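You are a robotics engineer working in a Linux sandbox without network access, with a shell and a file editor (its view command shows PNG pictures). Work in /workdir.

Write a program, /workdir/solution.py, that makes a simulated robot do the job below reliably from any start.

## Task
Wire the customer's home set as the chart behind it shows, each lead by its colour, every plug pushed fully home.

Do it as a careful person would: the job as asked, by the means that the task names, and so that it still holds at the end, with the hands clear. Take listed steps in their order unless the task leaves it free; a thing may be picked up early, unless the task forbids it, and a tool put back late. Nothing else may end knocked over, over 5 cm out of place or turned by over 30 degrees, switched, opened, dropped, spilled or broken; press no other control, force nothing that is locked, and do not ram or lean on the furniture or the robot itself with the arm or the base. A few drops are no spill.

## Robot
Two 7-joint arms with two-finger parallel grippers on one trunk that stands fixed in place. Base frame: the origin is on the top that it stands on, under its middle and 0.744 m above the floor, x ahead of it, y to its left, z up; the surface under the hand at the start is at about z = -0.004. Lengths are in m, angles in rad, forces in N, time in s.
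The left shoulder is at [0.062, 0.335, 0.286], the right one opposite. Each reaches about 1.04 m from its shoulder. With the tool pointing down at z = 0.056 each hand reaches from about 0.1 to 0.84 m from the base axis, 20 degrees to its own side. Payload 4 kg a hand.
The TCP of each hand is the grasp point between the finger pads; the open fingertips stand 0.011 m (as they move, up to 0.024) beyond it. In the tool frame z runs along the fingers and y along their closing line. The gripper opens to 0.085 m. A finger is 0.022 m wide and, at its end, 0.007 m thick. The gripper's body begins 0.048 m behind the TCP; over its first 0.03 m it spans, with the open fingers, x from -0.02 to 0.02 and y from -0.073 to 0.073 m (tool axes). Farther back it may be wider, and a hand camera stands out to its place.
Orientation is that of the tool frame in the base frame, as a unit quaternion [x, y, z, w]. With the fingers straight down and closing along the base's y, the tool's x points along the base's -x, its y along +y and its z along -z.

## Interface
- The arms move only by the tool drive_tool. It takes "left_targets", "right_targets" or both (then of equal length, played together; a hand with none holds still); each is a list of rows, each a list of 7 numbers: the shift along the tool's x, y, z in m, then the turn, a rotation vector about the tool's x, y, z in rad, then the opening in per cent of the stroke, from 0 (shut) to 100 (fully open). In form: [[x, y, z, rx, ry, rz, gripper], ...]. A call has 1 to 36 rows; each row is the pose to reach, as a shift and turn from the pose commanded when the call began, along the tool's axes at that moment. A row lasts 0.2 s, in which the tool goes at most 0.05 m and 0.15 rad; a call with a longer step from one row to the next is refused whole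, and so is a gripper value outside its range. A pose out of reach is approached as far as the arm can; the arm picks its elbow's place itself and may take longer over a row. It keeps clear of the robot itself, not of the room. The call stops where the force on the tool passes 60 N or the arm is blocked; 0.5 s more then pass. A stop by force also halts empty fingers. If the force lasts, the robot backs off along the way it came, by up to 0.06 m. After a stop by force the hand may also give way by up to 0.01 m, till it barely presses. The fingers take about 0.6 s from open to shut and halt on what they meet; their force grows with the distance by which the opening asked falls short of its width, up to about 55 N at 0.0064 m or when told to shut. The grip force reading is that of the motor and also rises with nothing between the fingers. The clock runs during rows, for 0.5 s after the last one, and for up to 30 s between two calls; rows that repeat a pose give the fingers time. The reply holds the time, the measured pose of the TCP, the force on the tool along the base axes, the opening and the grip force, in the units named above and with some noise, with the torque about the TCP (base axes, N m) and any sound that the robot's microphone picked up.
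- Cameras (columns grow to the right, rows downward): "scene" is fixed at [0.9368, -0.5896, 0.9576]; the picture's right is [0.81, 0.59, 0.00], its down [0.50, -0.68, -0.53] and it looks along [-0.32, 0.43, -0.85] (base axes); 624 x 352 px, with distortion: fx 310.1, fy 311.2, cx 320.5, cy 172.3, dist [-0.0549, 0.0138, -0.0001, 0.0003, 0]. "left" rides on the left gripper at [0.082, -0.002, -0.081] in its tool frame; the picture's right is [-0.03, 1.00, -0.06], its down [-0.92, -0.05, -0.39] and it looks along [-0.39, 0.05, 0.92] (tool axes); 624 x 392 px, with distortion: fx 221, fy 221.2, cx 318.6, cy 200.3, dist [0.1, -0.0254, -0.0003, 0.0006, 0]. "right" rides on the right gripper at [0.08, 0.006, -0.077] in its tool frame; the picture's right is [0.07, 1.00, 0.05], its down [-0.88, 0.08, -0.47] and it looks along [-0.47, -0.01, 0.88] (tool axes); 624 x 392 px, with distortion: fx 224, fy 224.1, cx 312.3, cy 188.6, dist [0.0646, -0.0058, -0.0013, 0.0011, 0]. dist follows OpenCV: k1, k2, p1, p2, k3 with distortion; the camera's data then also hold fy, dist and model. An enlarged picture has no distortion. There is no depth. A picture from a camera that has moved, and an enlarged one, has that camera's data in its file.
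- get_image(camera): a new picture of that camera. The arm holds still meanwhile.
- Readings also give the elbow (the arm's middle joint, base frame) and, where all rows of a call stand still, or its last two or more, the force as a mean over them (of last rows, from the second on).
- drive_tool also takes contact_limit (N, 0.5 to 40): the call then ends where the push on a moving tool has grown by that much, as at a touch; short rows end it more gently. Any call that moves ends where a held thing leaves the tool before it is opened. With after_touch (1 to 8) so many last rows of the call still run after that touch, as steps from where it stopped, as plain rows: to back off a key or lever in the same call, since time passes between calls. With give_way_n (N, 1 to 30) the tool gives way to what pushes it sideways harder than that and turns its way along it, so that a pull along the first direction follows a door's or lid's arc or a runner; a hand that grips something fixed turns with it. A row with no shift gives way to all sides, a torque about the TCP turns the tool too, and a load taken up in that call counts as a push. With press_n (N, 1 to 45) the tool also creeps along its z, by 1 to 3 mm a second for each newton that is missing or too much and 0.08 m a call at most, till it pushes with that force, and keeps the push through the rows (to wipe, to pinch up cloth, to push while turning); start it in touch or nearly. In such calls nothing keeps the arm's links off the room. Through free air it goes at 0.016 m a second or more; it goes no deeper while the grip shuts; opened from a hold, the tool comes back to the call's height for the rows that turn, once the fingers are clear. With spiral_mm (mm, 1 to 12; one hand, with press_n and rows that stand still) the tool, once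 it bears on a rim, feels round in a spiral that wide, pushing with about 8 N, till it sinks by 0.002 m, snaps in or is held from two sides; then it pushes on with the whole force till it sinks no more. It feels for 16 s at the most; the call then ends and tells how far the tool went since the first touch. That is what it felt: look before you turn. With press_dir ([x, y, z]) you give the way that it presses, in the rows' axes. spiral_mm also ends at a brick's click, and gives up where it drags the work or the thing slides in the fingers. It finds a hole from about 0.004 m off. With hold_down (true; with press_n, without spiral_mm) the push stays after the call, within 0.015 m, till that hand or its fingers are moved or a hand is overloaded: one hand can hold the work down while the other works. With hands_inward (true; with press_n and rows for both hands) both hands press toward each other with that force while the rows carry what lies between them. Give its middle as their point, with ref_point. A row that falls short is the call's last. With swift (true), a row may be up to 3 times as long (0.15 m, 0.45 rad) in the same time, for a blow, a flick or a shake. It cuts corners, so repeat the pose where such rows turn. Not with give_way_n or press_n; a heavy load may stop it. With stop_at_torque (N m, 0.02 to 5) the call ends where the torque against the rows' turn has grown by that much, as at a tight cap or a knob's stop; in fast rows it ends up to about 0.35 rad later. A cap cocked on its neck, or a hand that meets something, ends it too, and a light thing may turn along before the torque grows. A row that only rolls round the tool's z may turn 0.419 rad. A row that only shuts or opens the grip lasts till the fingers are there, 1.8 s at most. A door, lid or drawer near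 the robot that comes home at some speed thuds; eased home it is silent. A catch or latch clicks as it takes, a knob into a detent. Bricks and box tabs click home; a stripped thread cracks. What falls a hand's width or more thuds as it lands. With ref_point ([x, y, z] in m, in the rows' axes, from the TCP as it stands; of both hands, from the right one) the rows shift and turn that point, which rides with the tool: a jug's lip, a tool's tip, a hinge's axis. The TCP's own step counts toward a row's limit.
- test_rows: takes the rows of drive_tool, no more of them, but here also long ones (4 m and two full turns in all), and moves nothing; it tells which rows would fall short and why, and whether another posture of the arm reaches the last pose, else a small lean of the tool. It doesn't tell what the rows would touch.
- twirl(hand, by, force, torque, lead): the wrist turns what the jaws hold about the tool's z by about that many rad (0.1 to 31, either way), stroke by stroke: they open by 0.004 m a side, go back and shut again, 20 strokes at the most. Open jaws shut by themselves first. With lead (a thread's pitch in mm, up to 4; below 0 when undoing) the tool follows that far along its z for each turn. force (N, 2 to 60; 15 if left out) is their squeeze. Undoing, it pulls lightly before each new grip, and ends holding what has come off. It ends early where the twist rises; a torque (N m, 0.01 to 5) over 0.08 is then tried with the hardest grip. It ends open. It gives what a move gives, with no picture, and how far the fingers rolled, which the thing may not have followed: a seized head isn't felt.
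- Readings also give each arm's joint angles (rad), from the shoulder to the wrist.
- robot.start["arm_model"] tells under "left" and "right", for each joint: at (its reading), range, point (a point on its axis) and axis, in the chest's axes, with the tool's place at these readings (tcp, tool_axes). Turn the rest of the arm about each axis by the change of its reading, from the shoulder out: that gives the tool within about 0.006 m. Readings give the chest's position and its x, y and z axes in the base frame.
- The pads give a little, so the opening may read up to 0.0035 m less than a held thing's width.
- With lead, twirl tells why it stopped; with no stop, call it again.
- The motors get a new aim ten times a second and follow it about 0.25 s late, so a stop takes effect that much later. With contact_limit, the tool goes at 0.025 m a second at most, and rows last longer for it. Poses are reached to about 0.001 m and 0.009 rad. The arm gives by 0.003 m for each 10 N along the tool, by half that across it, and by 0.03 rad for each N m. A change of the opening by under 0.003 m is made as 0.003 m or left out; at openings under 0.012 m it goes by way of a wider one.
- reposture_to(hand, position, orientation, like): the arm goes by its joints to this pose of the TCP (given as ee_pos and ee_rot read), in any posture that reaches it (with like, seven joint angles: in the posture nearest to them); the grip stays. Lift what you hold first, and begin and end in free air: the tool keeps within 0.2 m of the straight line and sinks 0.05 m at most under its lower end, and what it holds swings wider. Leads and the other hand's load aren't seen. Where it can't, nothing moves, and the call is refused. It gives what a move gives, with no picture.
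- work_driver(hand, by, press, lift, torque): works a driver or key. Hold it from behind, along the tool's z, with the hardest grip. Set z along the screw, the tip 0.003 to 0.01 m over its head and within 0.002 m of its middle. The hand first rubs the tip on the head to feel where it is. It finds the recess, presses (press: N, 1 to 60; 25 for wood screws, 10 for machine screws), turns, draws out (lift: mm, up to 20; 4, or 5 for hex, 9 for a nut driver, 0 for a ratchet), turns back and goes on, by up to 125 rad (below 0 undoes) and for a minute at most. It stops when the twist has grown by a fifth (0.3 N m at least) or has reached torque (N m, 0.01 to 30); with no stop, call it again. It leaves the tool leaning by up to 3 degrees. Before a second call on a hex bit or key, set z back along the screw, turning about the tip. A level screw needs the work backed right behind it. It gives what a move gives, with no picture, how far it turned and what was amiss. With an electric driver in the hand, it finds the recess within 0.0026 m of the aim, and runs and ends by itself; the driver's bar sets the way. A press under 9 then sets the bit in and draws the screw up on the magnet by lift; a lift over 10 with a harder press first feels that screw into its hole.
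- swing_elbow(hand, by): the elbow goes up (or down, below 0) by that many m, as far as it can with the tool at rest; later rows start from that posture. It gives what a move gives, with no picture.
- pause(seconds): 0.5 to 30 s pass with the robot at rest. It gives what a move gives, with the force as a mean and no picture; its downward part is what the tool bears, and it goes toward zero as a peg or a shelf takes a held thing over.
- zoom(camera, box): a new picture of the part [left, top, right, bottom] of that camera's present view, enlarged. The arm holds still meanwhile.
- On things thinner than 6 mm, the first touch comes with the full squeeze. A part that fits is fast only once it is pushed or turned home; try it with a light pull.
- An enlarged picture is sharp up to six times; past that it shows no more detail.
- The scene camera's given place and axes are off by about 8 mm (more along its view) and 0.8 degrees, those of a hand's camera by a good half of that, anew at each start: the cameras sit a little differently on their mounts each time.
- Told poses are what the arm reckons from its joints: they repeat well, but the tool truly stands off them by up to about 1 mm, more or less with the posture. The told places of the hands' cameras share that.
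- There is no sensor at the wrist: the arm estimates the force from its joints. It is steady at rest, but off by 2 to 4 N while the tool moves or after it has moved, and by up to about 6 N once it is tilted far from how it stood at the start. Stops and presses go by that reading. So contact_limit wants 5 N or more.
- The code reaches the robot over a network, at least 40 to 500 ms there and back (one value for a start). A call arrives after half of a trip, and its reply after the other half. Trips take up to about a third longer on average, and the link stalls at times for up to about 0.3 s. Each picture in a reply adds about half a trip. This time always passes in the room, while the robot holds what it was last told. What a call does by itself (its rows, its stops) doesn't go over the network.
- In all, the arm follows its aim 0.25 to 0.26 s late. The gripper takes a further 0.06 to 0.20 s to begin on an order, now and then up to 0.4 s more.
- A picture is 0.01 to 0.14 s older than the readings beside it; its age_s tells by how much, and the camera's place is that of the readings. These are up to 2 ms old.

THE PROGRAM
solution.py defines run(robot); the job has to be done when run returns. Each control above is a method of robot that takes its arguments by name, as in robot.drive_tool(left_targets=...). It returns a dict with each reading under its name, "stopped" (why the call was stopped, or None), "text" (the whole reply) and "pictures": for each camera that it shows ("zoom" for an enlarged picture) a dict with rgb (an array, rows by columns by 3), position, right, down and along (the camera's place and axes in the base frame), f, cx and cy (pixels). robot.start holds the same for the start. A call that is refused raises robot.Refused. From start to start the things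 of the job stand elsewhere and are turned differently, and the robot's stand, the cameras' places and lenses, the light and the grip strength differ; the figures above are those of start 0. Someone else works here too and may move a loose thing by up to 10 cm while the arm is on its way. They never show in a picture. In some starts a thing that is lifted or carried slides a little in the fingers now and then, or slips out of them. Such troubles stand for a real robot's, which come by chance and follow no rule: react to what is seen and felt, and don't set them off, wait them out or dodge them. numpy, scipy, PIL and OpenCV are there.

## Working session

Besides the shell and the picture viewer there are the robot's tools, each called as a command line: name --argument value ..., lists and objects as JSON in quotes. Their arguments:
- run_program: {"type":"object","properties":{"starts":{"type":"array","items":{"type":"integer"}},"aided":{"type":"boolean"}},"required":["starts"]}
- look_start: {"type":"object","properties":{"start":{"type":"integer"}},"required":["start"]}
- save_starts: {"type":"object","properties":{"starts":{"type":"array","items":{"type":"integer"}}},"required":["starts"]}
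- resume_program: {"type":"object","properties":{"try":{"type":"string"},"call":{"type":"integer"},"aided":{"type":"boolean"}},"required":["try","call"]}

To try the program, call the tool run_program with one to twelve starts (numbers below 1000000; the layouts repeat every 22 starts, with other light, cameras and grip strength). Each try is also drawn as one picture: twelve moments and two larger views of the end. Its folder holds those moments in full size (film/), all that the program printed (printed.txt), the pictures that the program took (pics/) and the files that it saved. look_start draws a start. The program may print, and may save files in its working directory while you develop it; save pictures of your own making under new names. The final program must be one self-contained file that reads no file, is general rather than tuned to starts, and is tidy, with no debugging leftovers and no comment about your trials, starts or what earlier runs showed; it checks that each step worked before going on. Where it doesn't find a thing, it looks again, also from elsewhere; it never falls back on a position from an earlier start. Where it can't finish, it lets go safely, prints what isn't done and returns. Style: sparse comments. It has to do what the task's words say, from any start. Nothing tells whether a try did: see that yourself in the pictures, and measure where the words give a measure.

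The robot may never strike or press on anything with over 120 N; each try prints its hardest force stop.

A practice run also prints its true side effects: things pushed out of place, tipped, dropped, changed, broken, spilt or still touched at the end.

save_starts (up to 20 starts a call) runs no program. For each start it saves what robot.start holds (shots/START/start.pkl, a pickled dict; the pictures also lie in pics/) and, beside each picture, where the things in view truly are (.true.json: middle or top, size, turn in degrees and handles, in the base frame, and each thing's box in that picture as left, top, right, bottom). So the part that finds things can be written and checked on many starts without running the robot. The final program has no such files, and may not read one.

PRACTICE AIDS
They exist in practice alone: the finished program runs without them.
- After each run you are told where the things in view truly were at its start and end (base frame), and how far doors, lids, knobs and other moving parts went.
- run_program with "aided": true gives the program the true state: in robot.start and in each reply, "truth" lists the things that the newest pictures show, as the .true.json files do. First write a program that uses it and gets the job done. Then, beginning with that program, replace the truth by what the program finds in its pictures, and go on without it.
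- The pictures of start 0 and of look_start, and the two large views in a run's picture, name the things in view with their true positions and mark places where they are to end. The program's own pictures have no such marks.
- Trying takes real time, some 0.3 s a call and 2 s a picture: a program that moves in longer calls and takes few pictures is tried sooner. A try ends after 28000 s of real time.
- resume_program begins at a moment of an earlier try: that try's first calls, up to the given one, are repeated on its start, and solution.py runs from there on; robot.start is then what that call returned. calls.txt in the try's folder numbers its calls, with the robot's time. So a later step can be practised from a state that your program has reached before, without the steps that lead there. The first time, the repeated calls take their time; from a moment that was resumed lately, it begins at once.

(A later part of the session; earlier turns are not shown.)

```bash
cd /workdir; python3 -c "
import pickle,json,numpy as np
names=set()
for i in range(0,26):
    d=pickle.load(open(f'shots/{i}/start.pkl','rb'))
    th={}
    for c in ('scene','left','right'):
        for t in json.load(open(f'shots/{i}/pics/000_{c}.true.json'))['things']:
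            th[(t['name'],tuple(t.get('centre',t.get('top',[0]))))]=t; names.add(t['name'])
    print(i,'L',d['left_ee_pos'],'R',d['right_ee_pos'],d['left_ee_rot'],'sc',d['pictures']['scene']['position'],d['pictures']['scene']['f'],d['pictures']['left']['f'],d['pictures']['left']['rgb'].shape)
    print('    ',' '.join(f\"{k[0][:3]}({t['centre'][0]:.2f},{t['centre'][1]:.2f},{t['centre'][2]:.3f},{t['yaw']:.0f})\" for k,t in sorted(th.items(),key=lambda a:a[0][1][1]) if 'plug' in k[0]))
    print('    ',set(tuple(t['size']) for k,t in th.items() if 'size' in t))
print(names)
"
```

```text
0 L [0.5395, 0.0654, 0.3487] R [0.3801, -0.2587, 0.352] [0.0, 1.0, 0.0, 0.0] sc [ 0.9368 -0.5896  0.9576] 310.1 221.0 (392, 624, 3)
     bla(0.65,-0.50,0.001,59) bla(0.70,-0.47,0.002,60) gre(0.69,-0.41,0.002,142) gre(0.67,-0.36,0.002,149) blu(0.62,-0.26,0.002,108) blu(0.62,-0.19,0.002,82) red(0.63,-0.07,0.002,93) red(0.63,-0.01,0.002,112) yel(0.67,0.10,0.002,134) yel(0.61,0.12,0.002,82)
     {(0.011, 0.011, 0.043), (0.014, 0.012, 0.046)}
1 L [0.4472, 0.1085, 0.3746] R [0.2918, -0.593, 0.4109] [-0.001, 1.0, 0.001, 0.0] sc [1.114  0.7481 1.2802] 376.8 225.9 (392, 624, 3)
     bla(0.74,-0.41,-0.001,115) bla(0.78,-0.26,-0.001,91) gre(0.75,-0.24,0.000,84) gre(0.73,-0.23,-0.001,92) blu(0.74,-0.15,-0.001,127) blu(0.76,-0.04,-0.001,132) red(0.72,0.06,-0.001,78) red(0.70,0.09,-0.001,90) yel(0.79,0.14,0.000,39) yel(0.71,0.23,-0.001,70)
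     {(0.012, 0.012, 0.046), (0.015, 0.013, 0.049)}
2 L [0.3412, 0.1595, 0.3962] R [0.4008, -0.2262, 0.393] [0.0, 1.0, 0.0, 0.001] sc [0.9703 0.9056 1.0616] 437.3 235.8 (392, 624, 3)
     bla(0.73,-0.37,-0.004,116) bla(0.75,-0.26,-0.004,78) gre(0.81,-0.23,-0.003,98) blu(0.60,-0.17,-0.003,71) gre(0.73,-0.16,-0.003,131) blu(0.60,-0.13,-0.003,56) red(0.66,-0.01,-0.003,24) red(0.64,0.08,-0.003,39) yel(0.66,0.14,-0.003,116) yel(0.71,0.20,-0.003,122)
     {(0.014, 0.013, 0.048), (0.012, 0.012, 0.045)}
3 L [0.4519, 0.0849, 0.3197] R [0.4096, -0.3578, 0.3372] [0.0, 1.0, 0.0, 0.0] sc [ 0.9312 -0.833   0.8315] 322.1 206.9 (392, 624, 3)
     bla(0.59,-0.53,-0.003,42) bla(0.64,-0.50,-0.003,15) gre(0.66,-0.39,-0.003,74) gre(0.69,-0.36,-0.003,75) blu(0.62,-0.24,-0.003,54) blu(0.73,-0.20,-0.003,50) red(0.70,-0.12,-0.003,94) red(0.65,-0.04,-0.003,84) yel(0.71,0.04,-0.003,64) yel(0.73,0.09,-0.003,64)
     {(0.011, 0.011, 0.044), (0.014, 0.012, 0.048)}
4 L [0.4479, 0.1049, 0.3248] R [0.4592, -0.2909, 0.3121] [0.0, 1.0, 0.0, 0.0] sc [ 1.0725 -0.9677  1.0049] 438.4 247.7 (392, 624, 3)
     bla(0.75,-0.45,0.001,59) bla(0.72,-0.39,0.001,72) gre(0.77,-0.26,0.001,103) gre(0.72,-0.20,0.001,85) blu(0.75,-0.14,0.002,61) blu(0.70,-0.08,0.001,104) red(0.69,0.03,0.001,65) red(0.65,0.07,0.001,41) yel(0.73,0.12,0.001,81) yel(0.74,0.20,0.001,89)
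     {(0.011, 0.011, 0.043), (0.014, 0.012, 0.047)}
5 L [0.4375, 0.1416, 0.3506] R [0.4147, -0.1986, 0.3572] [0.0, 1.0, 0.0, 0.0] sc [1.2006 0.5014 0.7133] 358.4 222.8 (392, 624, 3)
     bla(0.66,-0.45,-0.004,63) bla(0.66,-0.41,-0.004,66) gre(0.72,-0.23,-0.003,96) blu(0.61,-0.18,-0.003,93) gre(0.73,-0.08,-0.003,74) blu(0.66,-0.08,-0.003,49) red(0.65,0.05,-0.003,87) red(0.67,0.08,-0.003,93) yel(0.73,0.13,-0.003,91) yel(0.65,0.20,-0.003,93)
     {(0.011, 0.011, 0.044), (0.014, 0.012, 0.048)}
6 L [0.3651, 0.0902, 0.3732] R [0.4656, -0.2811, 0.3527] [0.0, 1.0, 0.0, 0.0] sc [ 1.3461 -0.6909  1.0253] 447.2 236.9 (392, 624, 3)
     bla(0.63,-0.40,0.002,60) bla(0.63,-0.34,0.002,60) gre(0.71,-0.25,0.002,68) gre(0.73,-0.22,0.002,67) blu(0.61,-0.20,0.002,88) blu(0.62,-0.15,0.002,88) red(0.70,0.00,0.002,36) red(0.66,0.09,0.002,53) yel(0.73,0.11,0.002,127) yel(0.68,0.13,0.002,120)
     {(0.011, 0.011, 0.043), (0.014, 0.012, 0.046)}
7 L [0.4492, 0.0993, 0.3339] R [0.398, -0.23, 0.3796] [-0.001, 1.0, 0.001, 0.0] sc [ 0.9125 -1.0306  1.0134] 437.3 221.9 (392, 624, 3)
     bla(0.77,-0.38,0.005,12) bla(0.67,-0.37,0.005,21) gre(0.70,-0.33,0.005,116) gre(0.70,-0.21,0.005,87) blu(0.65,-0.17,0.005,67) blu(0.66,-0.09,0.005,54) red(0.62,-0.01,0.005,91) red(0.64,0.07,0.005,97) yel(0.68,0.18,0.005,64) yel(0.71,0.20,0.005,74)
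     {(0.011, 0.011, 0.045), (0.014, 0.012, 0.048)}
8 L [0.5401, 0.0602, 0.3186] R [0.4118, -0.3552, 0.4058] [0.0, 1.0, 0.0, 0.0] sc [1.2296 0.5021 0.3542] 408.8 242.3 (392, 624, 3)
     bla(0.73,-0.51,0.001,70) bla(0.67,-0.47,0.001,88) gre(0.67,-0.42,0.002,88) gre(0.70,-0.36,0.002,64) blu(0.66,-0.24,0.002,87) blu(0.64,-0.15,0.002,91) red(0.63,-0.11,0.002,83) red(0.63,-0.03,0.002,68) yel(0.71,-0.02,0.002,120) yel(0.69,0.03,0.002,120)
     {(0.012, 0.012, 0.046), (0.015, 0.013, 0.049)}
9 L [0.54, 0.0568, 0.3199] R [0.3538, -0.2934, 0.4098] [0.001, 1.0, 0.0, 0.0] sc [0.8905 0.4422 0.9844] 309.3 213.2 (392, 624, 3)
     bla(0.76,-0.47,-0.002,104) bla(0.74,-0.38,-0.002,96) gre(0.71,-0.30,-0.001,104) gre(0.66,-0.27,-0.001,131) blu(0.71,-0.20,0.000,38) blu(0.73,-0.17,-0.001,79) red(0.73,-0.09,-0.001,62) red(0.77,-0.01,-0.001,64) yel(0.76,0.05,-0.001,166) yel(0.67,0.13,-0.001,123)
     {(0.015, 0.013, 0.049), (0.012, 0.012, 0.045)}
10 L [0.3528, 0.1305, 0.3713] R [0.4141, -0.2002, 0.3758] [0.0, 1.0, 0.0, 0.0] sc [0.9584 0.6553 0.858 ] 325.2 243.3 (392, 624, 3)
     bla(0.79,-0.37,0.003,71) bla(0.75,-0.34,0.003,87) gre(0.68,-0.23,0.003,74) gre(0.65,-0.21,0.003,115) blu(0.70,-0.09,0.003,146) blu(0.63,-0.04,0.003,122) red(0.67,0.10,0.003,88) red(0.67,0.12,0.004,98) yel(0.65,0.16,0.003,88) yel(0.65,0.24,0.003,59)
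     {(0.012, 0.012, 0.046), (0.015, 0.013, 0.049)}
11 L [0.4558, 0.0602, 0.4114] R [0.4534, -0.4327, 0.3846] [0.0, 1.0, -0.001, 0.001] sc [ 0.9967 -1.0075  1.1096] 437.3 190.1 (392, 624, 3)
     bla(0.65,-0.57,-0.001,87) gre(0.64,-0.49,0.000,94) bla(0.58,-0.47,-0.001,64) gre(0.66,-0.38,0.000,68) blu(0.64,-0.30,0.000,146) blu(0.62,-0.30,0.000,136) red(0.68,-0.15,0.000,76) red(0.65,-0.12,0.000,95) yel(0.74,-0.04,0.000,90) yel(0.80,-0.00,0.000,97)
     {(0.014, 0.013, 0.048), (0.012, 0.012, 0.045)}
12 L [0.4593, -0.0232, 0.4162] R [0.4029, -0.4792, 0.3749] [0.0, 1.0, -0.001, 0.0] sc [1.4024 0.4641 0.953 ] 451.7 221.5 (392, 624, 3)
     bla(0.54,-0.74,0.000,61) bla(0.58,-0.63,0.000,43) gre(0.69,-0.47,0.001,50) gre(0.73,-0.45,0.001,45) blu(0.61,-0.43,0.001,65) blu(0.63,-0.38,0.001,65) red(0.70,-0.30,0.001,103) red(0.71,-0.24,0.001,116) yel(0.79,-0.12,0.001,53) yel(0.74,-0.04,0.001,61)
     {(0.015, 0.013, 0.049), (0.012, 0.012, 0.045)}
13 L [0.4559, -0.0592, 0.3741] R [0.4291, -0.4567, 0.3719] [0.0, 1.0, 0.0, 0.0] sc [1.3939 0.1699 0.3496] 435.2 258.9 (392, 624, 3)
     bla(0.54,-0.67,0.006,85) bla(0.64,-0.55,0.006,47) gre(0.72,-0.53,0.006,106) gre(0.70,-0.48,0.007,96) blu(0.69,-0.37,0.006,33) blu(0.70,-0.34,0.006,49) red(0.66,-0.27,0.006,102) red(0.65,-0.22,0.006,100) yel(0.69,-0.16,0.007,70) yel(0.69,-0.11,0.006,74)
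     {(0.014, 0.013, 0.048), (0.012, 0.012, 0.045)}
14 L [0.4297, 0.1657, 0.399] R [0.465, -0.2827, 0.3362] [-0.001, 1.0, 0.0, 0.001] sc [1.1324 0.6036 0.7716] 337.3 240.5 (392, 624, 3)
     bla(0.76,-0.41,0.000,73) bla(0.74,-0.39,0.000,77) gre(0.71,-0.24,0.000,126) gre(0.66,-0.18,0.000,102) blu(0.71,-0.13,0.000,167) blu(0.67,-0.09,0.001,163) red(0.65,-0.00,0.000,86) red(0.71,0.08,0.000,104) yel(0.64,0.14,0.000,74) yel(0.67,0.17,0.000,74)
     {(0.014, 0.012, 0.047), (0.011, 0.011, 0.044)}
15 L [0.5426, 0.0361, 0.3368] R [0.4881, -0.4653, 0.3575] [0.0, 1.0, 0.0, 0.001] sc [ 0.7428 -1.0122  0.7358] 341.4 228.9 (392, 624, 3)
     bla(0.59,-0.66,-0.004,110) bla(0.61,-0.57,-0.004,110) gre(0.66,-0.46,-0.004,52) gre(0.73,-0.43,-0.003,48) blu(0.63,-0.40,-0.004,69) blu(0.65,-0.34,-0.004,69) red(0.68,-0.22,-0.004,18) red(0.80,-0.17,-0.004,6) yel(0.74,-0.07,-0.004,56) yel(0.78,-0.04,-0.004,58)
     {(0.015, 0.013, 0.049), (0.012, 0.012, 0.045)}
16 L [0.4397, 0.1339, 0.4054] R [0.4255, -0.3385, 0.3868] [0.0, 1.0, 0.0, 0.0] sc [1.0996 0.3157 0.9424] 335.9 212.8 (392, 624, 3)
     bla(0.70,-0.50,0.000,117) bla(0.68,-0.41,0.000,107) gre(0.81,-0.29,0.000,62) gre(0.73,-0.28,0.000,81) blu(0.71,-0.17,0.000,139) blu(0.78,-0.15,0.000,107) red(0.69,-0.09,0.000,89) red(0.74,0.01,0.000,97) yel(0.80,0.10,0.000,101) yel(0.73,0.17,0.000,86)
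     {(0.012, 0.012, 0.046), (0.015, 0.013, 0.049)}
17 L [0.5365, 0.0866, 0.3397] R [0.3173, -0.2019, 0.4084] [0.0, 1.0, -0.001, 0.0] sc [ 1.4099 -1.1708  1.3177] 460.7 209.9 (392, 624, 3)
     bla(0.76,-0.53,-0.001,94) bla(0.80,-0.45,-0.001,84) gre(0.69,-0.35,0.000,102) gre(0.74,-0.24,0.000,80) blu(0.82,-0.17,0.000,107) blu(0.79,-0.13,0.000,96) red(0.76,-0.09,0.000,105) yel(0.65,-0.00,0.000,80) red(0.75,0.01,0.000,99) yel(0.66,0.05,0.000,80)
     {(0.014, 0.013, 0.048), (0.012, 0.012, 0.045)}
18 L [0.4454, 0.1149, 0.3757] R [0.4102, -0.2078, 0.3891] [0.0, 1.0, 0.0, 0.0] sc [ 0.9819 -0.65    0.8082] 363.7 229.4 (392, 624, 3)
     bla(0.68,-0.35,-0.002,77) bla(0.69,-0.29,-0.002,77) gre(0.79,-0.29,-0.002,103) blu(0.70,-0.24,-0.002,149) gre(0.79,-0.23,0.000,101) blu(0.66,-0.19,-0.002,126) red(0.68,-0.09,-0.002,50) red(0.69,-0.05,-0.002,70) yel(0.69,0.17,-0.002,57) yel(0.76,0.17,-0.002,71)
     {(0.012, 0.012, 0.046), (0.015, 0.013, 0.049)}
19 L [0.452, 0.0854, 0.368] R [0.4851, -0.3883, 0.323] [0.0, 1.0, 0.0, 0.0] sc [0.8921 0.3369 0.9433] 324.5 225.4 (392, 624, 3)
     bla(0.62,-0.58,0.003,113) bla(0.65,-0.46,0.003,104) gre(0.68,-0.43,0.003,82) gre(0.72,-0.31,0.003,78) blu(0.73,-0.21,0.003,108) blu(0.72,-0.15,0.003,109) red(0.74,-0.10,0.004,101) red(0.73,-0.05,0.003,100) yel(0.69,0.07,0.004,97) yel(0.66,0.08,0.003,134)
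     {(0.014, 0.013, 0.048), (0.012, 0.012, 0.045)}
20 L [0.4426, 0.1257, 0.3413] R [0.3705, -0.2724, 0.3487] [0.0, 1.0, 0.0, 0.0] sc [ 0.9746 -0.6255  0.8899] 334.6 248.4 (392, 624, 3)
     bla(0.63,-0.49,0.001,114) bla(0.64,-0.38,0.001,101) gre(0.81,-0.28,0.001,72) blu(0.67,-0.24,0.001,49) gre(0.81,-0.23,0.001,95) blu(0.63,-0.17,0.001,78) red(0.65,-0.03,0.001,41) red(0.66,0.03,0.001,52) yel(0.64,0.11,0.001,95) yel(0.65,0.17,0.001,68)
     {(0.011, 0.011, 0.045), (0.014, 0.012, 0.048)}
21 L [0.458, -0.0381, 0.3657] R [0.4859, -0.458, 0.3387] [0.0, 1.0, 0.0, 0.0] sc [1.1299 0.3256 0.8054] 345.5 215.1 (392, 624, 3)
     bla(0.60,-0.58,-0.002,75) bla(0.56,-0.57,-0.002,53) gre(0.76,-0.55,-0.002,156) gre(0.64,-0.42,-0.002,101) red(0.72,-0.30,-0.002,93) blu(0.66,-0.25,-0.002,87) red(0.78,-0.23,-0.001,97) blu(0.66,-0.20,-0.002,87) yel(0.67,-0.04,-0.002,45) yel(0.77,-0.02,-0.002,34)
     {(0.012, 0.012, 0.046), (0.015, 0.013, 0.049)}
22 L [0.3685, 0.0776, 0.3361] R [0.3614, -0.2848, 0.4036] [0.0, 1.0, 0.0, 0.001] sc [1.0034 0.3301 0.9696] 323.3 236.7 (392, 624, 3)
     bla(0.65,-0.50,0.001,59) bla(0.70,-0.47,0.002,60) gre(0.69,-0.41,0.002,142) gre(0.67,-0.36,0.002,149) blu(0.62,-0.26,0.002,108) blu(0.62,-0.19,0.002,82) red(0.63,-0.07,0.002,93) red(0.63,-0.01,0.002,112) yel(0.67,0.10,0.002,134) yel(0.61,0.12,0.002,82)
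     {(0.011, 0.011, 0.043), (0.014, 0.012, 0.046)}
23 L [0.4443, 0.1176, 0.3387] R [0.3265, -0.1871, 0.4195] [0.0, 1.0, -0.001, 0.0] sc [ 1.1195 -0.4977  0.8699] 363.6 230.3 (392, 624, 3)
     bla(0.74,-0.41,-0.001,115) bla(0.78,-0.26,-0.001,91) gre(0.75,-0.24,0.000,84) gre(0.73,-0.23,-0.001,92) blu(0.74,-0.15,-0.001,127) blu(0.76,-0.04,-0.001,132) red(0.72,0.06,-0.001,78) red(0.70,0.09,-0.001,90) yel(0.79,0.14,0.000,39) yel(0.71,0.23,-0.001,70)
     {(0.012, 0.012, 0.046), (0.015, 0.013, 0.049)}
24 L [0.4228, 0.18, 0.3212] R [0.4838, -0.2479, 0.3351] [0.001, 1.0, 0.0, 0.0] sc [0.7293 0.5971 0.9185] 329.8 245.6 (392, 624, 3)
     bla(0.73,-0.37,-0.004,116) bla(0.75,-0.26,-0.004,78) gre(0.81,-0.23,-0.003,98) blu(0.60,-0.17,-0.003,71) gre(0.73,-0.16,-0.003,131) blu(0.60,-0.13,-0.003,56) red(0.66,-0.01,-0.003,24) red(0.64,0.08,-0.003,39) yel(0.66,0.14,-0.003,116) yel(0.71,0.20,-0.003,122)
     {(0.014, 0.013, 0.048), (0.012, 0.012, 0.045)}
25 L [0.5405, 0.0584, 0.3484] R [0.4458, -0.3101, 0.341] [-0.001, 1.0, -0.001, -0.001] sc [ 0.9911 -0.7009  0.9209] 314.6 201.5 (392, 624, 3)
     bla(0.59,-0.53,-0.003,42) bla(0.64,-0.50,-0.003,15) gre(0.66,-0.39,-0.003,74) gre(0.69,-0.36,-0.003,75) blu(0.62,-0.24,-0.003,54) blu(0.73,-0.20,-0.003,50) red(0.70,-0.12,-0.003,94) red(0.65,-0.04,-0.003,84) yel(0.71,0.04,-0.003,64) yel(0.73,0.09,-0.003,64)
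     {(0.011, 0.011, 0.044), (0.014, 0.012, 0.048)}
{'black lead', 'red lead', 'black plug', 'red plug', 'yellow lead', 'yellow plug', 'green plug', 'blue plug', 'white lead', 'blue lead', 'green lead'}
```

look_start --start 13

```text
clock: 0.0
left_ee_pos: [0.4559, -0.0592, 0.3741]
left_ee_rot: [0.0, 1.0, 0.0, 0.0]
left_force: [0.0, 0.0, 0.0]
left_ft_torque: [0.0, 0.0, 0.0]
left_grip_width: 0.0851
left_grip_force: 0.1
left_joint angles: [0.716, 0.63, -0.15, 0.763, 0.089, 1.752, 2.32]
left_elbow: [0.2501, 0.1719, 0.6259]
right_ee_pos: [0.4291, -0.4567, 0.3719]
right_ee_rot: [-0.001, 1.0, 0.0, 0.0]
right_force: [0.0, 0.0, 0.0]
right_ft_torque: [0.0, 0.0, 0.0]
right_grip_width: 0.0851
right_grip_force: 0.2
right_joint angles: [0.496, 0.269, 1.115, 1.473, -0.241, 1.548, -2.531]
right_elbow: [0.1679, -0.2821, 0.6899]
chest position: [-0.0001, -0.0001, 0.2857]
chest axes: [[1.0, 0.0, 0.0], [0.0, 1.0, 0.0], [0.0, 0.0, 1.0]]
pictures: runs/003_start13/pics/000_scene.png, runs/003_start13/pics/000_right.png, runs/003_start13/pics/000_left.png
```

```bash
cd /workdir; cat > solution.py <<'E'
import numpy as np, json
def run(robot):
    print(json.dumps(robot.start.get('truth')))
    for box in ([310,50,570,210],[225,160,385,260],[300,180,460,280],[400,170,600,320],[160,190,330,290],[290,230,470,352]):
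        r=robot.zoom(camera='scene',box=box)
        print(r['text'][:300], {k:(v if k!='rgb' else v.shape) for k,v in r['pictures']['zoom'].items()})
        print([t['name'] for t in r.get('truth',[])])
    r=robot.get_image(camera='left')
    print(r.keys(), r['text'])
    r=robot.drive_tool(left_targets=[[0,0,-0.01,0,0,0,100]])
    print(r.keys(), r['pictures'].keys(), r['text'])
    r=robot.test_rows(left_targets=[[-0.3,0,0.35,0,0,0,100]])
    print(r.keys(), r['text'])
E
```

```text
(no output)
```

run_program --starts '[13]' --aided true

```text
start 13: the program ran to its end; ended at 3 s after 9 calls; force stops 0; side effects: none; picture: runs/004_start13/film.png
truly, at the start (base frame, m): green lead middle [0.818, -0.48, 0.004]; green plug middle [0.718, -0.53, 0.006], turned 106.0 degrees; green plug middle [0.703, -0.478, 0.007], turned 96.0 degrees; black lead middle [0.683, -0.66, 0.002]; black plug middle [0.538, -0.667, 0.006], turned 85.0 degrees; black plug middle [0.642, -0.55, 0.006], turned 47.0 degrees; red lead middle [0.758, -0.222, 0.003]; red plug middle [0.656, -0.272, 0.006], turned 102.0 degrees; red plug middle [0.645, -0.218, 0.006], turned 100.0 degrees; yellow lead middle [0.792, -0.164, 0.003]; yellow plug middle [0.686, -0.157, 0.007], turned 70.0 degrees; yellow plug middle [0.689, -0.108, 0.006], turned 74.0 degrees; blue lead middle [0.772, -0.425, 0.006]; blue plug middle [0.694, -0.374, 0.006], turned 33.0 degrees; blue plug middle [0.697, -0.338, 0.006], turned 49.0 degrees; white lead middle [0.818, -0.044, 0.002]
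truly, at the end (base frame, m): green lead middle [0.818, -0.48, 0.004]; green plug middle [0.718, -0.53, 0.006], turned 106.0 degrees; green plug middle [0.703, -0.478, 0.007], turned 96.0 degrees; black lead middle [0.683, -0.66, 0.002]; black plug middle [0.538, -0.667, 0.006], turned 85.0 degrees; black plug middle [0.642, -0.55, 0.006], turned 47.0 degrees; red lead middle [0.758, -0.222, 0.003]; red plug middle [0.656, -0.272, 0.006], turned 102.0 degrees; red plug middle [0.645, -0.218, 0.006], turned 100.0 degrees; yellow lead middle [0.792, -0.164, 0.003]; yellow plug middle [0.686, -0.157, 0.007], turned 70.0 degrees; yellow plug middle [0.689, -0.108, 0.006], turned 74.0 degrees; blue lead middle [0.772, -0.425, 0.006]; blue plug middle [0.694, -0.374, 0.006], turned 33.0 degrees; blue plug middle [0.697, -0.338, 0.006], turned 49.0 degrees; white lead middle [0.818, -0.044, 0.002]
down': array([ 0.1781,  0.1286, -0.9756]), 'along': array([-0.7909, -0.5712, -0.2197]), 'f': 1500.7, 'cx': 501.4, 'cy': -44.6, 'age_s': 0.07, 'rgb': (350, 624, 3)}
['green lead', 'green plug', 'green plug', 'black lead', 'black plug', 'black plug', 'red lead', 'red plug', 'red plug', 'yellow lead', 'yellow plug', 'yellow plug', 'blue lead', 'blue plug', 'blue plug', 'white lead']
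2.78 times; it has an f, cx and cy of its own {'position': array([1.3939, 0.1699, 0.3496]), 'right': array([-0.5855,  0.8107,  0.    ]), 'down': array([ 0.1781,  0.1286, -0.9756]), 'along': array([-0.7909, -0.5712, -0.2197]), 'f': 1210.8, 'cx': 82.0, 'cy': -147.6, 'age_s': 0.094, 'rgb': (350, 624, 3)}
['green lead', 'green plug', 'green plug', 'black lead', 'black plug', 'black plug', 'red lead', 'red plug', 'red plug', 'yellow lead', 'yellow plug', 'yellow plug', 'blue lead', 'blue plug', 'blue plug', 'white lead']
dict_keys(['stopped', 'text', 'taken', 'truth', 'pictures']) taken
dict_keys(['stopped', 'text', 'clock', 'left_ee_pos', 'left_ee_rot', 'left_force', 'left_ft_torque', 'left_grip_width', 'left_grip_force', 'left_joint angles', 'left_elbow', 'right_ee_pos', 'right_ee_rot', 'right_force', 'right_ft_torque', 'right_grip_width', 'right_grip_force', 'right_joint angles', 'right_elbow', "left joints allow a turn about the tool's z of", 'chest position', 'chest axes', 'truth', 'pictures']) dict_keys([]) clock: 3.1
left_ee_pos: [0.4559, -0.0589, 0.3841]
left_ee_rot: [0.0, 1.0, -0.001, 0.0]
left_force: [-0.8, -0.9, 0.7]
left_ft_torque: [0.1, -0.21, 0.02]
left_grip_width: 0.0851
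left_grip_force: 0.0
left_joint angles: [0.719, 0.637, -0.15, 0.719, 0.091, 1.789, 2.323]
left_elbow: [0.2511, 0.17, 0.625]
right_ee_pos: [0.4291, -0.4567, 0.3719]
right_ee_rot: [-0.001, 1.0, 0.0, 0.0]
right_force: [0.0, 0.0, 0.0]
right_ft_torque: [0.0, 0.0, -0.01]
right_grip_width: 0.0851
right_grip_force: 0.0
right_joint angles: [0.496, 0.269, 1.115, 1.473, -0.241, 1.548, -2.531]
right_elbow: [0.1679, -0.2821, 0.6899]
left joints allow a turn about the tool's z of: [0.873, -5.76]
chest position: [-0.0001, -0.0001, 0.2857]
chest axes: [[1.0, 0.0, 0.0], [0.0, 1.0, 0.0], [0.0, 0.0, 1.0]]
dict_keys(['stopped', 'text', 'left hand would fall short', 'truth', 'pictures']) left hand would fall short: row 1 (row 1: joint 4 at its end (1 is at the shoulder); short by 0.139 m and 0.0 rad; no clear posture reaches the last pose from here; it does with the tool turned by [0.0, -0.524, 0.0] rad about the base axes)
```

```bash
cd /workdir; ls runs/004_start13 runs/004_start13/*/; cat runs/004_start13/calls.txt; cat > mont.py <<'E'
import sys,cv2,numpy as np
def mont(ims,cols,out,scale=1,labels=None):
    ims=[cv2.imread(i) if isinstance(i,str) else i for i in ims]
    if scale!=1: ims=[cv2.resize(i,None,fx=scale,fy=scale,interpolation=cv2.INTER_CUBIC if scale>1 else cv2.INTER_AREA) for i in ims]
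    h=max(i.shape[0] for i in ims);w=max(i.shape[1] for i in ims)
    rows=(len(ims)+cols-1)//cols
    o=np.zeros((rows*h,cols*w,3),np.uint8)
    for k,i in enumerate(ims):
        r,c=divmod(k,cols);o[r*h:r*h+i.shape[0],c*w:c*w+i.shape[1]]=i
        if labels: cv2.putText(o,str(labels[k]),(c*w+4,r*h+16),0,0.5,(0,255,255),1)
    cv2.imwrite(out,o)
if __name__=='__main__':
    import os
    f=sys.argv[4:]
    mont(f,int(sys.argv[2]),sys.argv[1],float(sys.argv[3]),[os.path.basename(x) for x in f])
E
python3 mont.py v/a.png 2 1 runs/004_start13/pics/*zoom*.png
```

```text
runs/004_start13:
calls.txt
film
film.png
pics
printed.txt
solution.py

runs/004_start13/film/:
00_0s.png
01_0s.png
02_0s.png
03_0s.png
04_0s.png
05_0s.png
06_3s.png
07_3s.png
08_3s.png
09_3s.png
10_3s.png
11_3s.png

runs/004_start13/pics/:
000_left.json
000_left.png
000_right.json
000_right.png
000_scene.json
000_scene.png
001_zoom.json
001_zoom.png
002_zoom.json
002_zoom.png
003_zoom.json
003_zoom.png
004_zoom.json
004_zoom.png
005_zoom.json
005_zoom.png
006_zoom.json
006_zoom.png
007_left.json
007_left.png
1 0.1 s zoom
2 0.5 s zoom
3 0.8 s zoom
4 1.1 s zoom
5 1.4 s zoom
6 1.7 s zoom
7 2.0 s get_image
8 3.1 s drive_tool
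9 3.3 s test_rows
```

View /workdir/v/a.png

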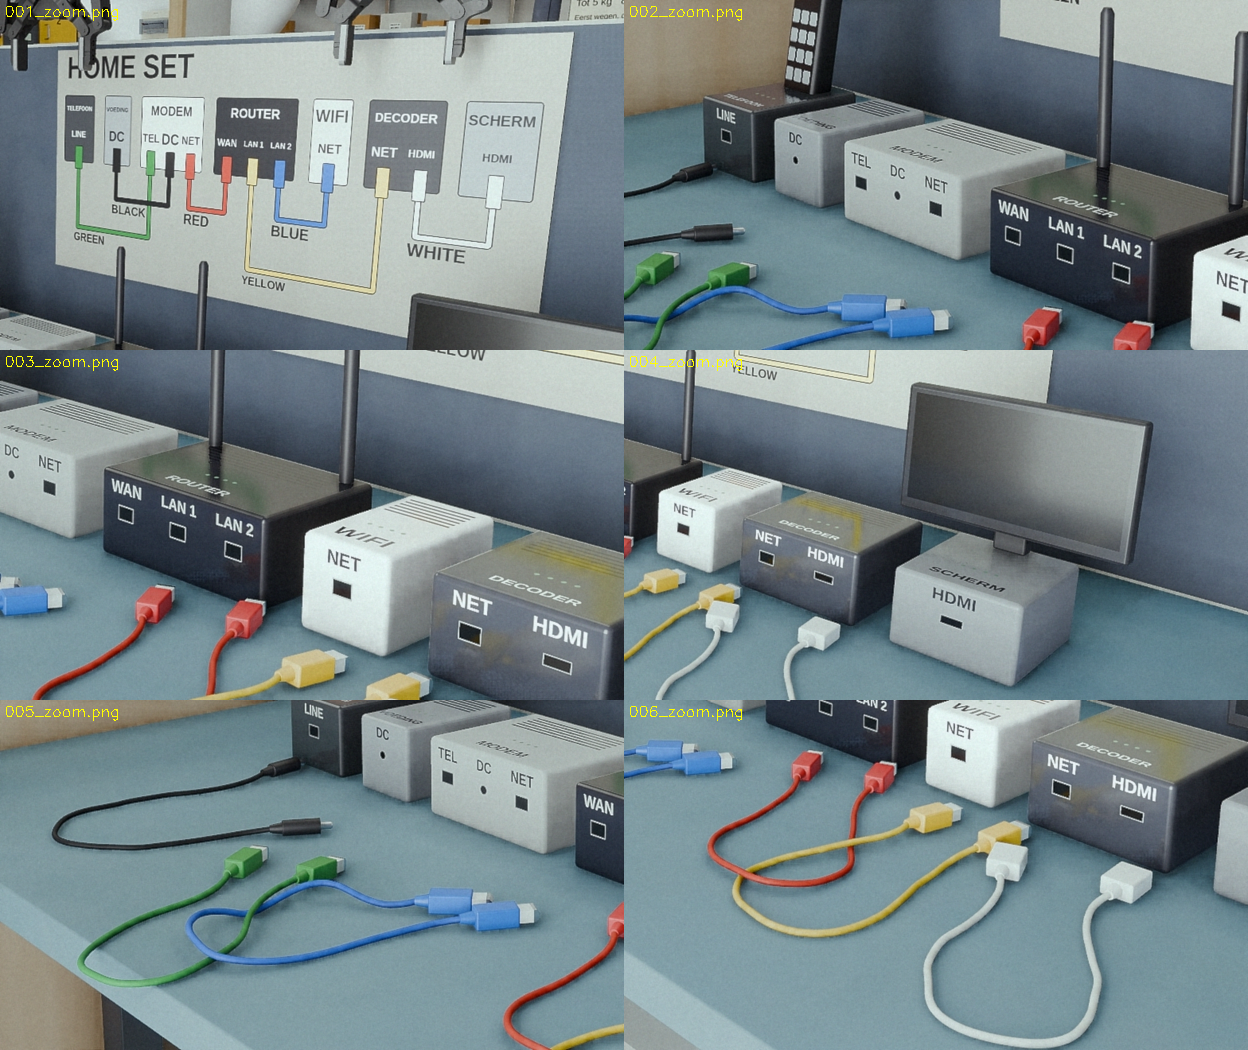

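View /workdir/runs/004_start13/film.png

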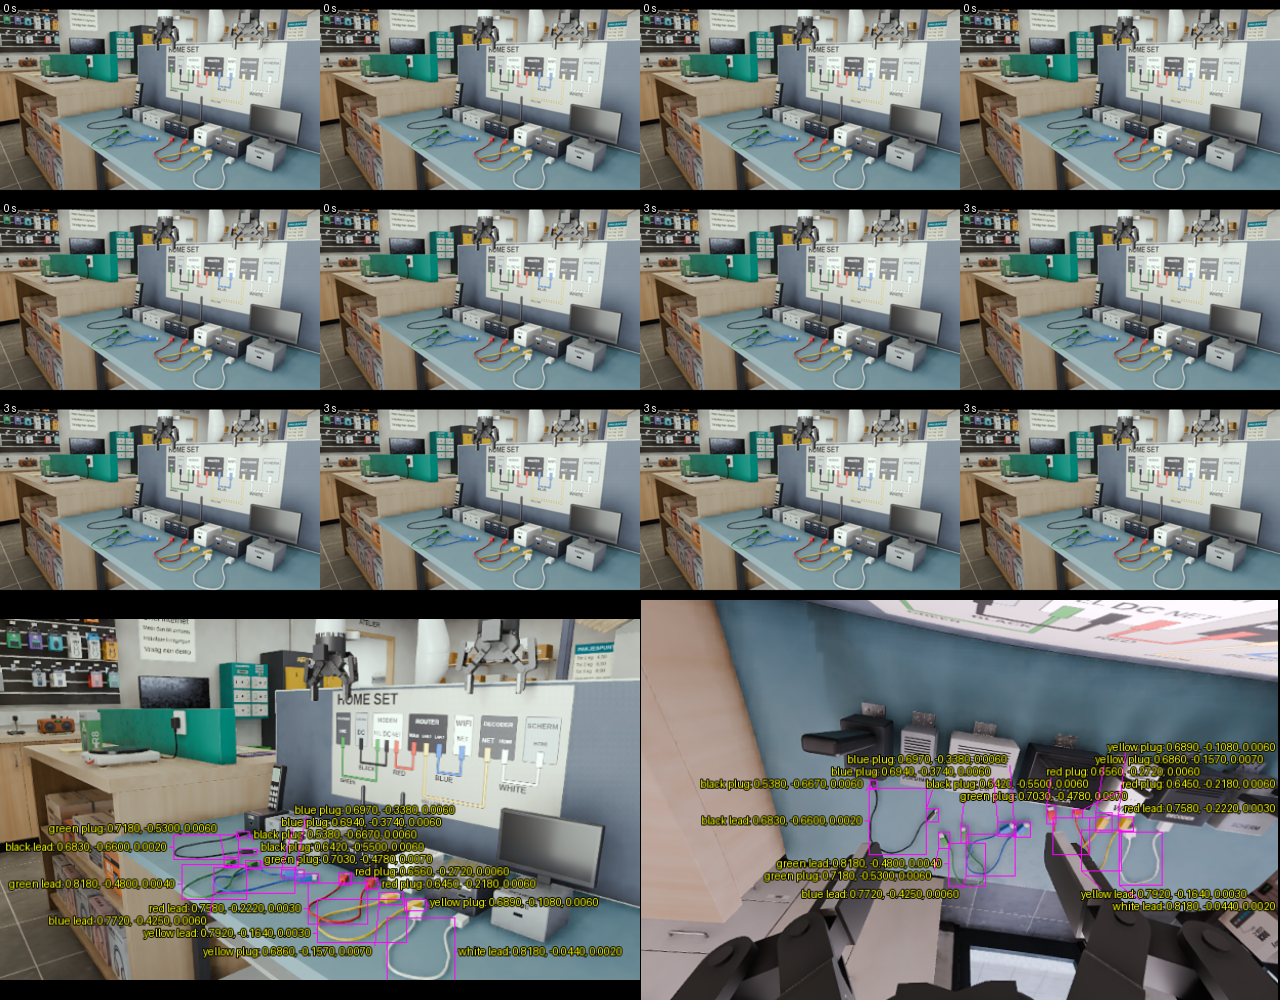

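```bash
cd /workdir; cat > cam.py <<'E'
import numpy as np, cv2, json, pickle
def load(path):
    p=json.load(open(path[:-4]+'.json')); p['rgb']=cv2.imread(path)[...,::-1].copy()
    for k in ('position','right','down','along'): p[k]=np.array(p[k])
    return p
def start(i): return pickle.load(open(f'/workdir/shots/{i}/start.pkl','rb'))
def proj(p,X):
    R=np.array([p['right'],p['down'],p['along']]); c=(np.asarray(X)-p['position'])@R.T
    x,y=c[...,0]/c[...,2],c[...,1]/c[...,2]
    if p.get('dist') is not None:
        k1,k2,p1,p2,k3=p['dist']; r=np.minimum(x*x+y*y,3); s=1+k1*r+k2*r*r+k3*r**3
        x,y=x*s+2*p1*x*y+p2*(r+2*x*x),y*s+p1*(r+2*y*y)+2*p2*x*y
    return np.stack([p['f']*x+p['cx'],p.get('fy',p['f'])*y+p['cy']],-1)
def ray(p,uv):
    K=np.array([[p['f'],0,p['cx']],[0,p.get('fy',p['f']),p['cy']],[0,0,1.]])
    n=cv2.undistortPoints(np.array(uv,float).reshape(-1,1,2),K,np.array(p.get('dist',np.zeros(5)),float)).reshape(-1,2)
    return np.c_[n,np.ones(len(n))]@np.array([p['right'],p['down'],p['along']])
def hit(p,uv,z):
    d=ray(p,uv); return p['position']+d*((z-p['position'][2])/d[:,2])[:,None]
def ortho(p,z,x0,x1,y0,y1,res):
    X,Y=np.meshgrid(np.arange(x0,x1,res),np.arange(y0,y1,res),indexing='ij')
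    uv=proj(p,np.stack([X,Y,X*0+z],-1)).astype(np.float32)
    return cv2.remap(p['rgb'],uv[...,0],uv[...,1],cv2.INTER_LINEAR)
E
python3 -c "
from cam import *; from mont import mont
ims=[]
for i in range(22):
    p=start(i)['pictures']['scene']
    o=ortho(p,-0.005,0.1,1.0,-0.9,0.6,0.003)[...,::-1].copy()
    for x in np.arange(0.1,1.0,0.1): cv2.line(o,(0,int((x-.1)/.003)),(600,int((x-.1)/.003)),(0,255,255) if abs(x-.5)<.01 else (90,90,90),1)
    for y in (-.335,0,.335): cv2.line(o,(int((y+.9)/.003),0),(int((y+.9)/.003),400),(90,90,90),1)
    ims.append(o)
mont(ims,4,'v/a.png',1,list(range(22)))
import collections
print(collections.Counter((c,start(i)['pictures'][c].get('model')) for i in range(40) for c in ('scene','left','right')))
from scipy.spatial.transform import Rotation as R
for i in range(12):
    s=start(i)
    for h in ('left','right'):
        p=s['pictures'][h]; M=R.from_quat(s[h+'_ee_rot']).as_matrix()
        print(i,h,((p['position']-s[h+'_ee_pos'])@M).round(3),(p['along']@M).round(2),p['f'],p['dist'][:2],s[h+'_joint angles'])
"
```

```text
Counter({('scene', 'radial'): 40, ('left', 'radial'): 40, ('right', 'radial'): 40})
0 left [ 0.082 -0.002 -0.082] [-0.39  0.04  0.92] 221.0 [ 0.1    -0.0254] [0.36, 0.613, -0.321, 0.901, 0.183, 1.653, 2.531]
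0 right [ 0.08   0.005 -0.077] [-0.47 -0.01  0.88] 224.0 [ 0.0646 -0.0058] [2.208, -0.648, 1.216, 1.698, 0.606, 1.676, 2.143]
1 left [ 0.078  0.004 -0.08 ] [-0.36 -0.01  0.93] 225.9 [ 0.0338 -0.0131] [0.195, 0.361, -0.504, 1.243, 0.173, 1.58, 2.471]
1 right [ 0.077  0.006 -0.077] [-0.48  0.07  0.88] 222.5 [ 0.0902 -0.0296] [-0.808, 0.086, 0.051, 1.436, -0.003, 1.621, -2.281]
2 left [ 0.084 -0.005 -0.084] [-0.47  0.02  0.88] 235.8 [ 0.1    -0.0231] [0.307, 0.042, -0.246, 1.532, 0.01, 1.567, 2.588]
2 right [ 0.08   0.001 -0.079] [-0.49  0.02  0.87] 219.7 [ 0.0893 -0.0186] [-0.709, 0.393, -1.475, 1.452, 0.393, 1.642, 2.412]
3 left [ 0.079  0.002 -0.079] [-0.44 -0.05  0.89] 206.9 [ 0.0382 -0.0054] [0.309, 0.398, -0.38, 1.349, 0.147, 1.422, 2.457]
3 right [ 0.08   0.001 -0.08 ] [-0.42  0.04  0.91] 193.3 [ 0.0708 -0.0036] [1.934, -0.571, 1.388, 1.686, 0.562, 1.571, 2.564]
4 left [ 0.079  0.005 -0.079] [-0.38  0.02  0.92] 247.7 [ 0.064  -0.0222] [0.201, 0.375, -0.483, 1.381, 0.173, 1.426, 2.463]
4 right [ 0.08   0.005 -0.082] [-0.48  0.06  0.88] 221.0 [ 0.0891 -0.0193] [-0.744, 0.559, -1.372, 1.552, 0.548, 1.482, 2.491]
5 left [ 0.077 -0.005 -0.081] [-0.35  0.06  0.93] 222.8 [ 0.0511 -0.0174] [0.026, 0.321, -0.618, 1.396, 0.183, 1.484, 2.506]
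5 right [ 0.085  0.004 -0.078] [-0.48 -0.06  0.87] 221.3 [ 0.0737 -0.0215] [-0.508, 0.36, -1.216, 1.499, 0.337, 1.515, 2.435]
6 left [ 0.085 -0.006 -0.082] [-0.44 -0.04  0.9 ] 236.9 [ 0.1   -0.036] [0.4, 0.195, -0.332, 1.438, 0.063, 1.518, 2.412]
6 right [ 0.078 -0.001 -0.082] [-0.46 -0.02  0.89] 217.2 [ 0.1    -0.0284] [-0.696, 0.559, -1.407, 1.421, 0.55, 1.609, 2.484]
7 left [ 0.075 -0.003 -0.077] [-0.42  0.05  0.91] 221.9 [ 0.0803 -0.0251] [0.269, 0.372, -0.4, 1.342, 0.143, 1.457, 2.478]
7 right [ 0.085  0.001 -0.079] [-0.42 -0.01  0.91] 212.2 [ 0.0905 -0.0227] [-0.372, 0.147, -0.768, 1.51, 0.101, 1.525, 2.747]
8 left [ 0.078  0.    -0.079] [-0.46 -0.    0.89] 242.3 [ 0.0532 -0.0202] [0.339, 0.625, -0.367, 0.983, 0.211, 1.566, 2.499]
8 right [ 0.085  0.002 -0.078] [-0.5  -0.03  0.87] 210.1 [ 0.0726 -0.0215] [1.957, -0.508, 1.377, 1.475, 0.506, 1.749, 2.632]
9 left [ 0.079  0.003 -0.08 ] [-0.38  0.05  0.92] 213.2 [ 0.1    -0.0314] [0.33, 0.635, -0.405, 0.97, 0.236, 1.576, 2.48]
9 right [ 0.075  0.001 -0.077] [-0.43  0.    0.9 ] 199.1 [ 0.0618 -0.0164] [1.943, -0.517, 1.112, 1.595, 0.468, 1.77, 2.353]
10 left [ 0.084  0.003 -0.083] [-0.41  0.06  0.91] 243.3 [ 0.0791 -0.0064] [0.194, 0.122, -0.461, 1.536, 0.054, 1.497, 2.487]
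10 right [ 0.075 -0.006 -0.077] [-0.37  0.06  0.93] 213.9 [ 0.0576 -0.013 ] [-0.545, 0.401, -1.333, 1.445, 0.391, 1.595, 2.381]
11 left [ 0.077 -0.003 -0.079] [-0.36 -0.05  0.93] 190.1 [ 0.0883 -0.0193] [0.471, 0.422, -0.227, 0.997, 0.094, 1.728, 2.478]
11 right [ 0.085  0.004 -0.082] [-0.46  0.02  0.89] 245.9 [ 0.0619 -0.0046] [0.531, 0.33, 1.143, 1.382, -0.298, 1.614, -2.562]
```

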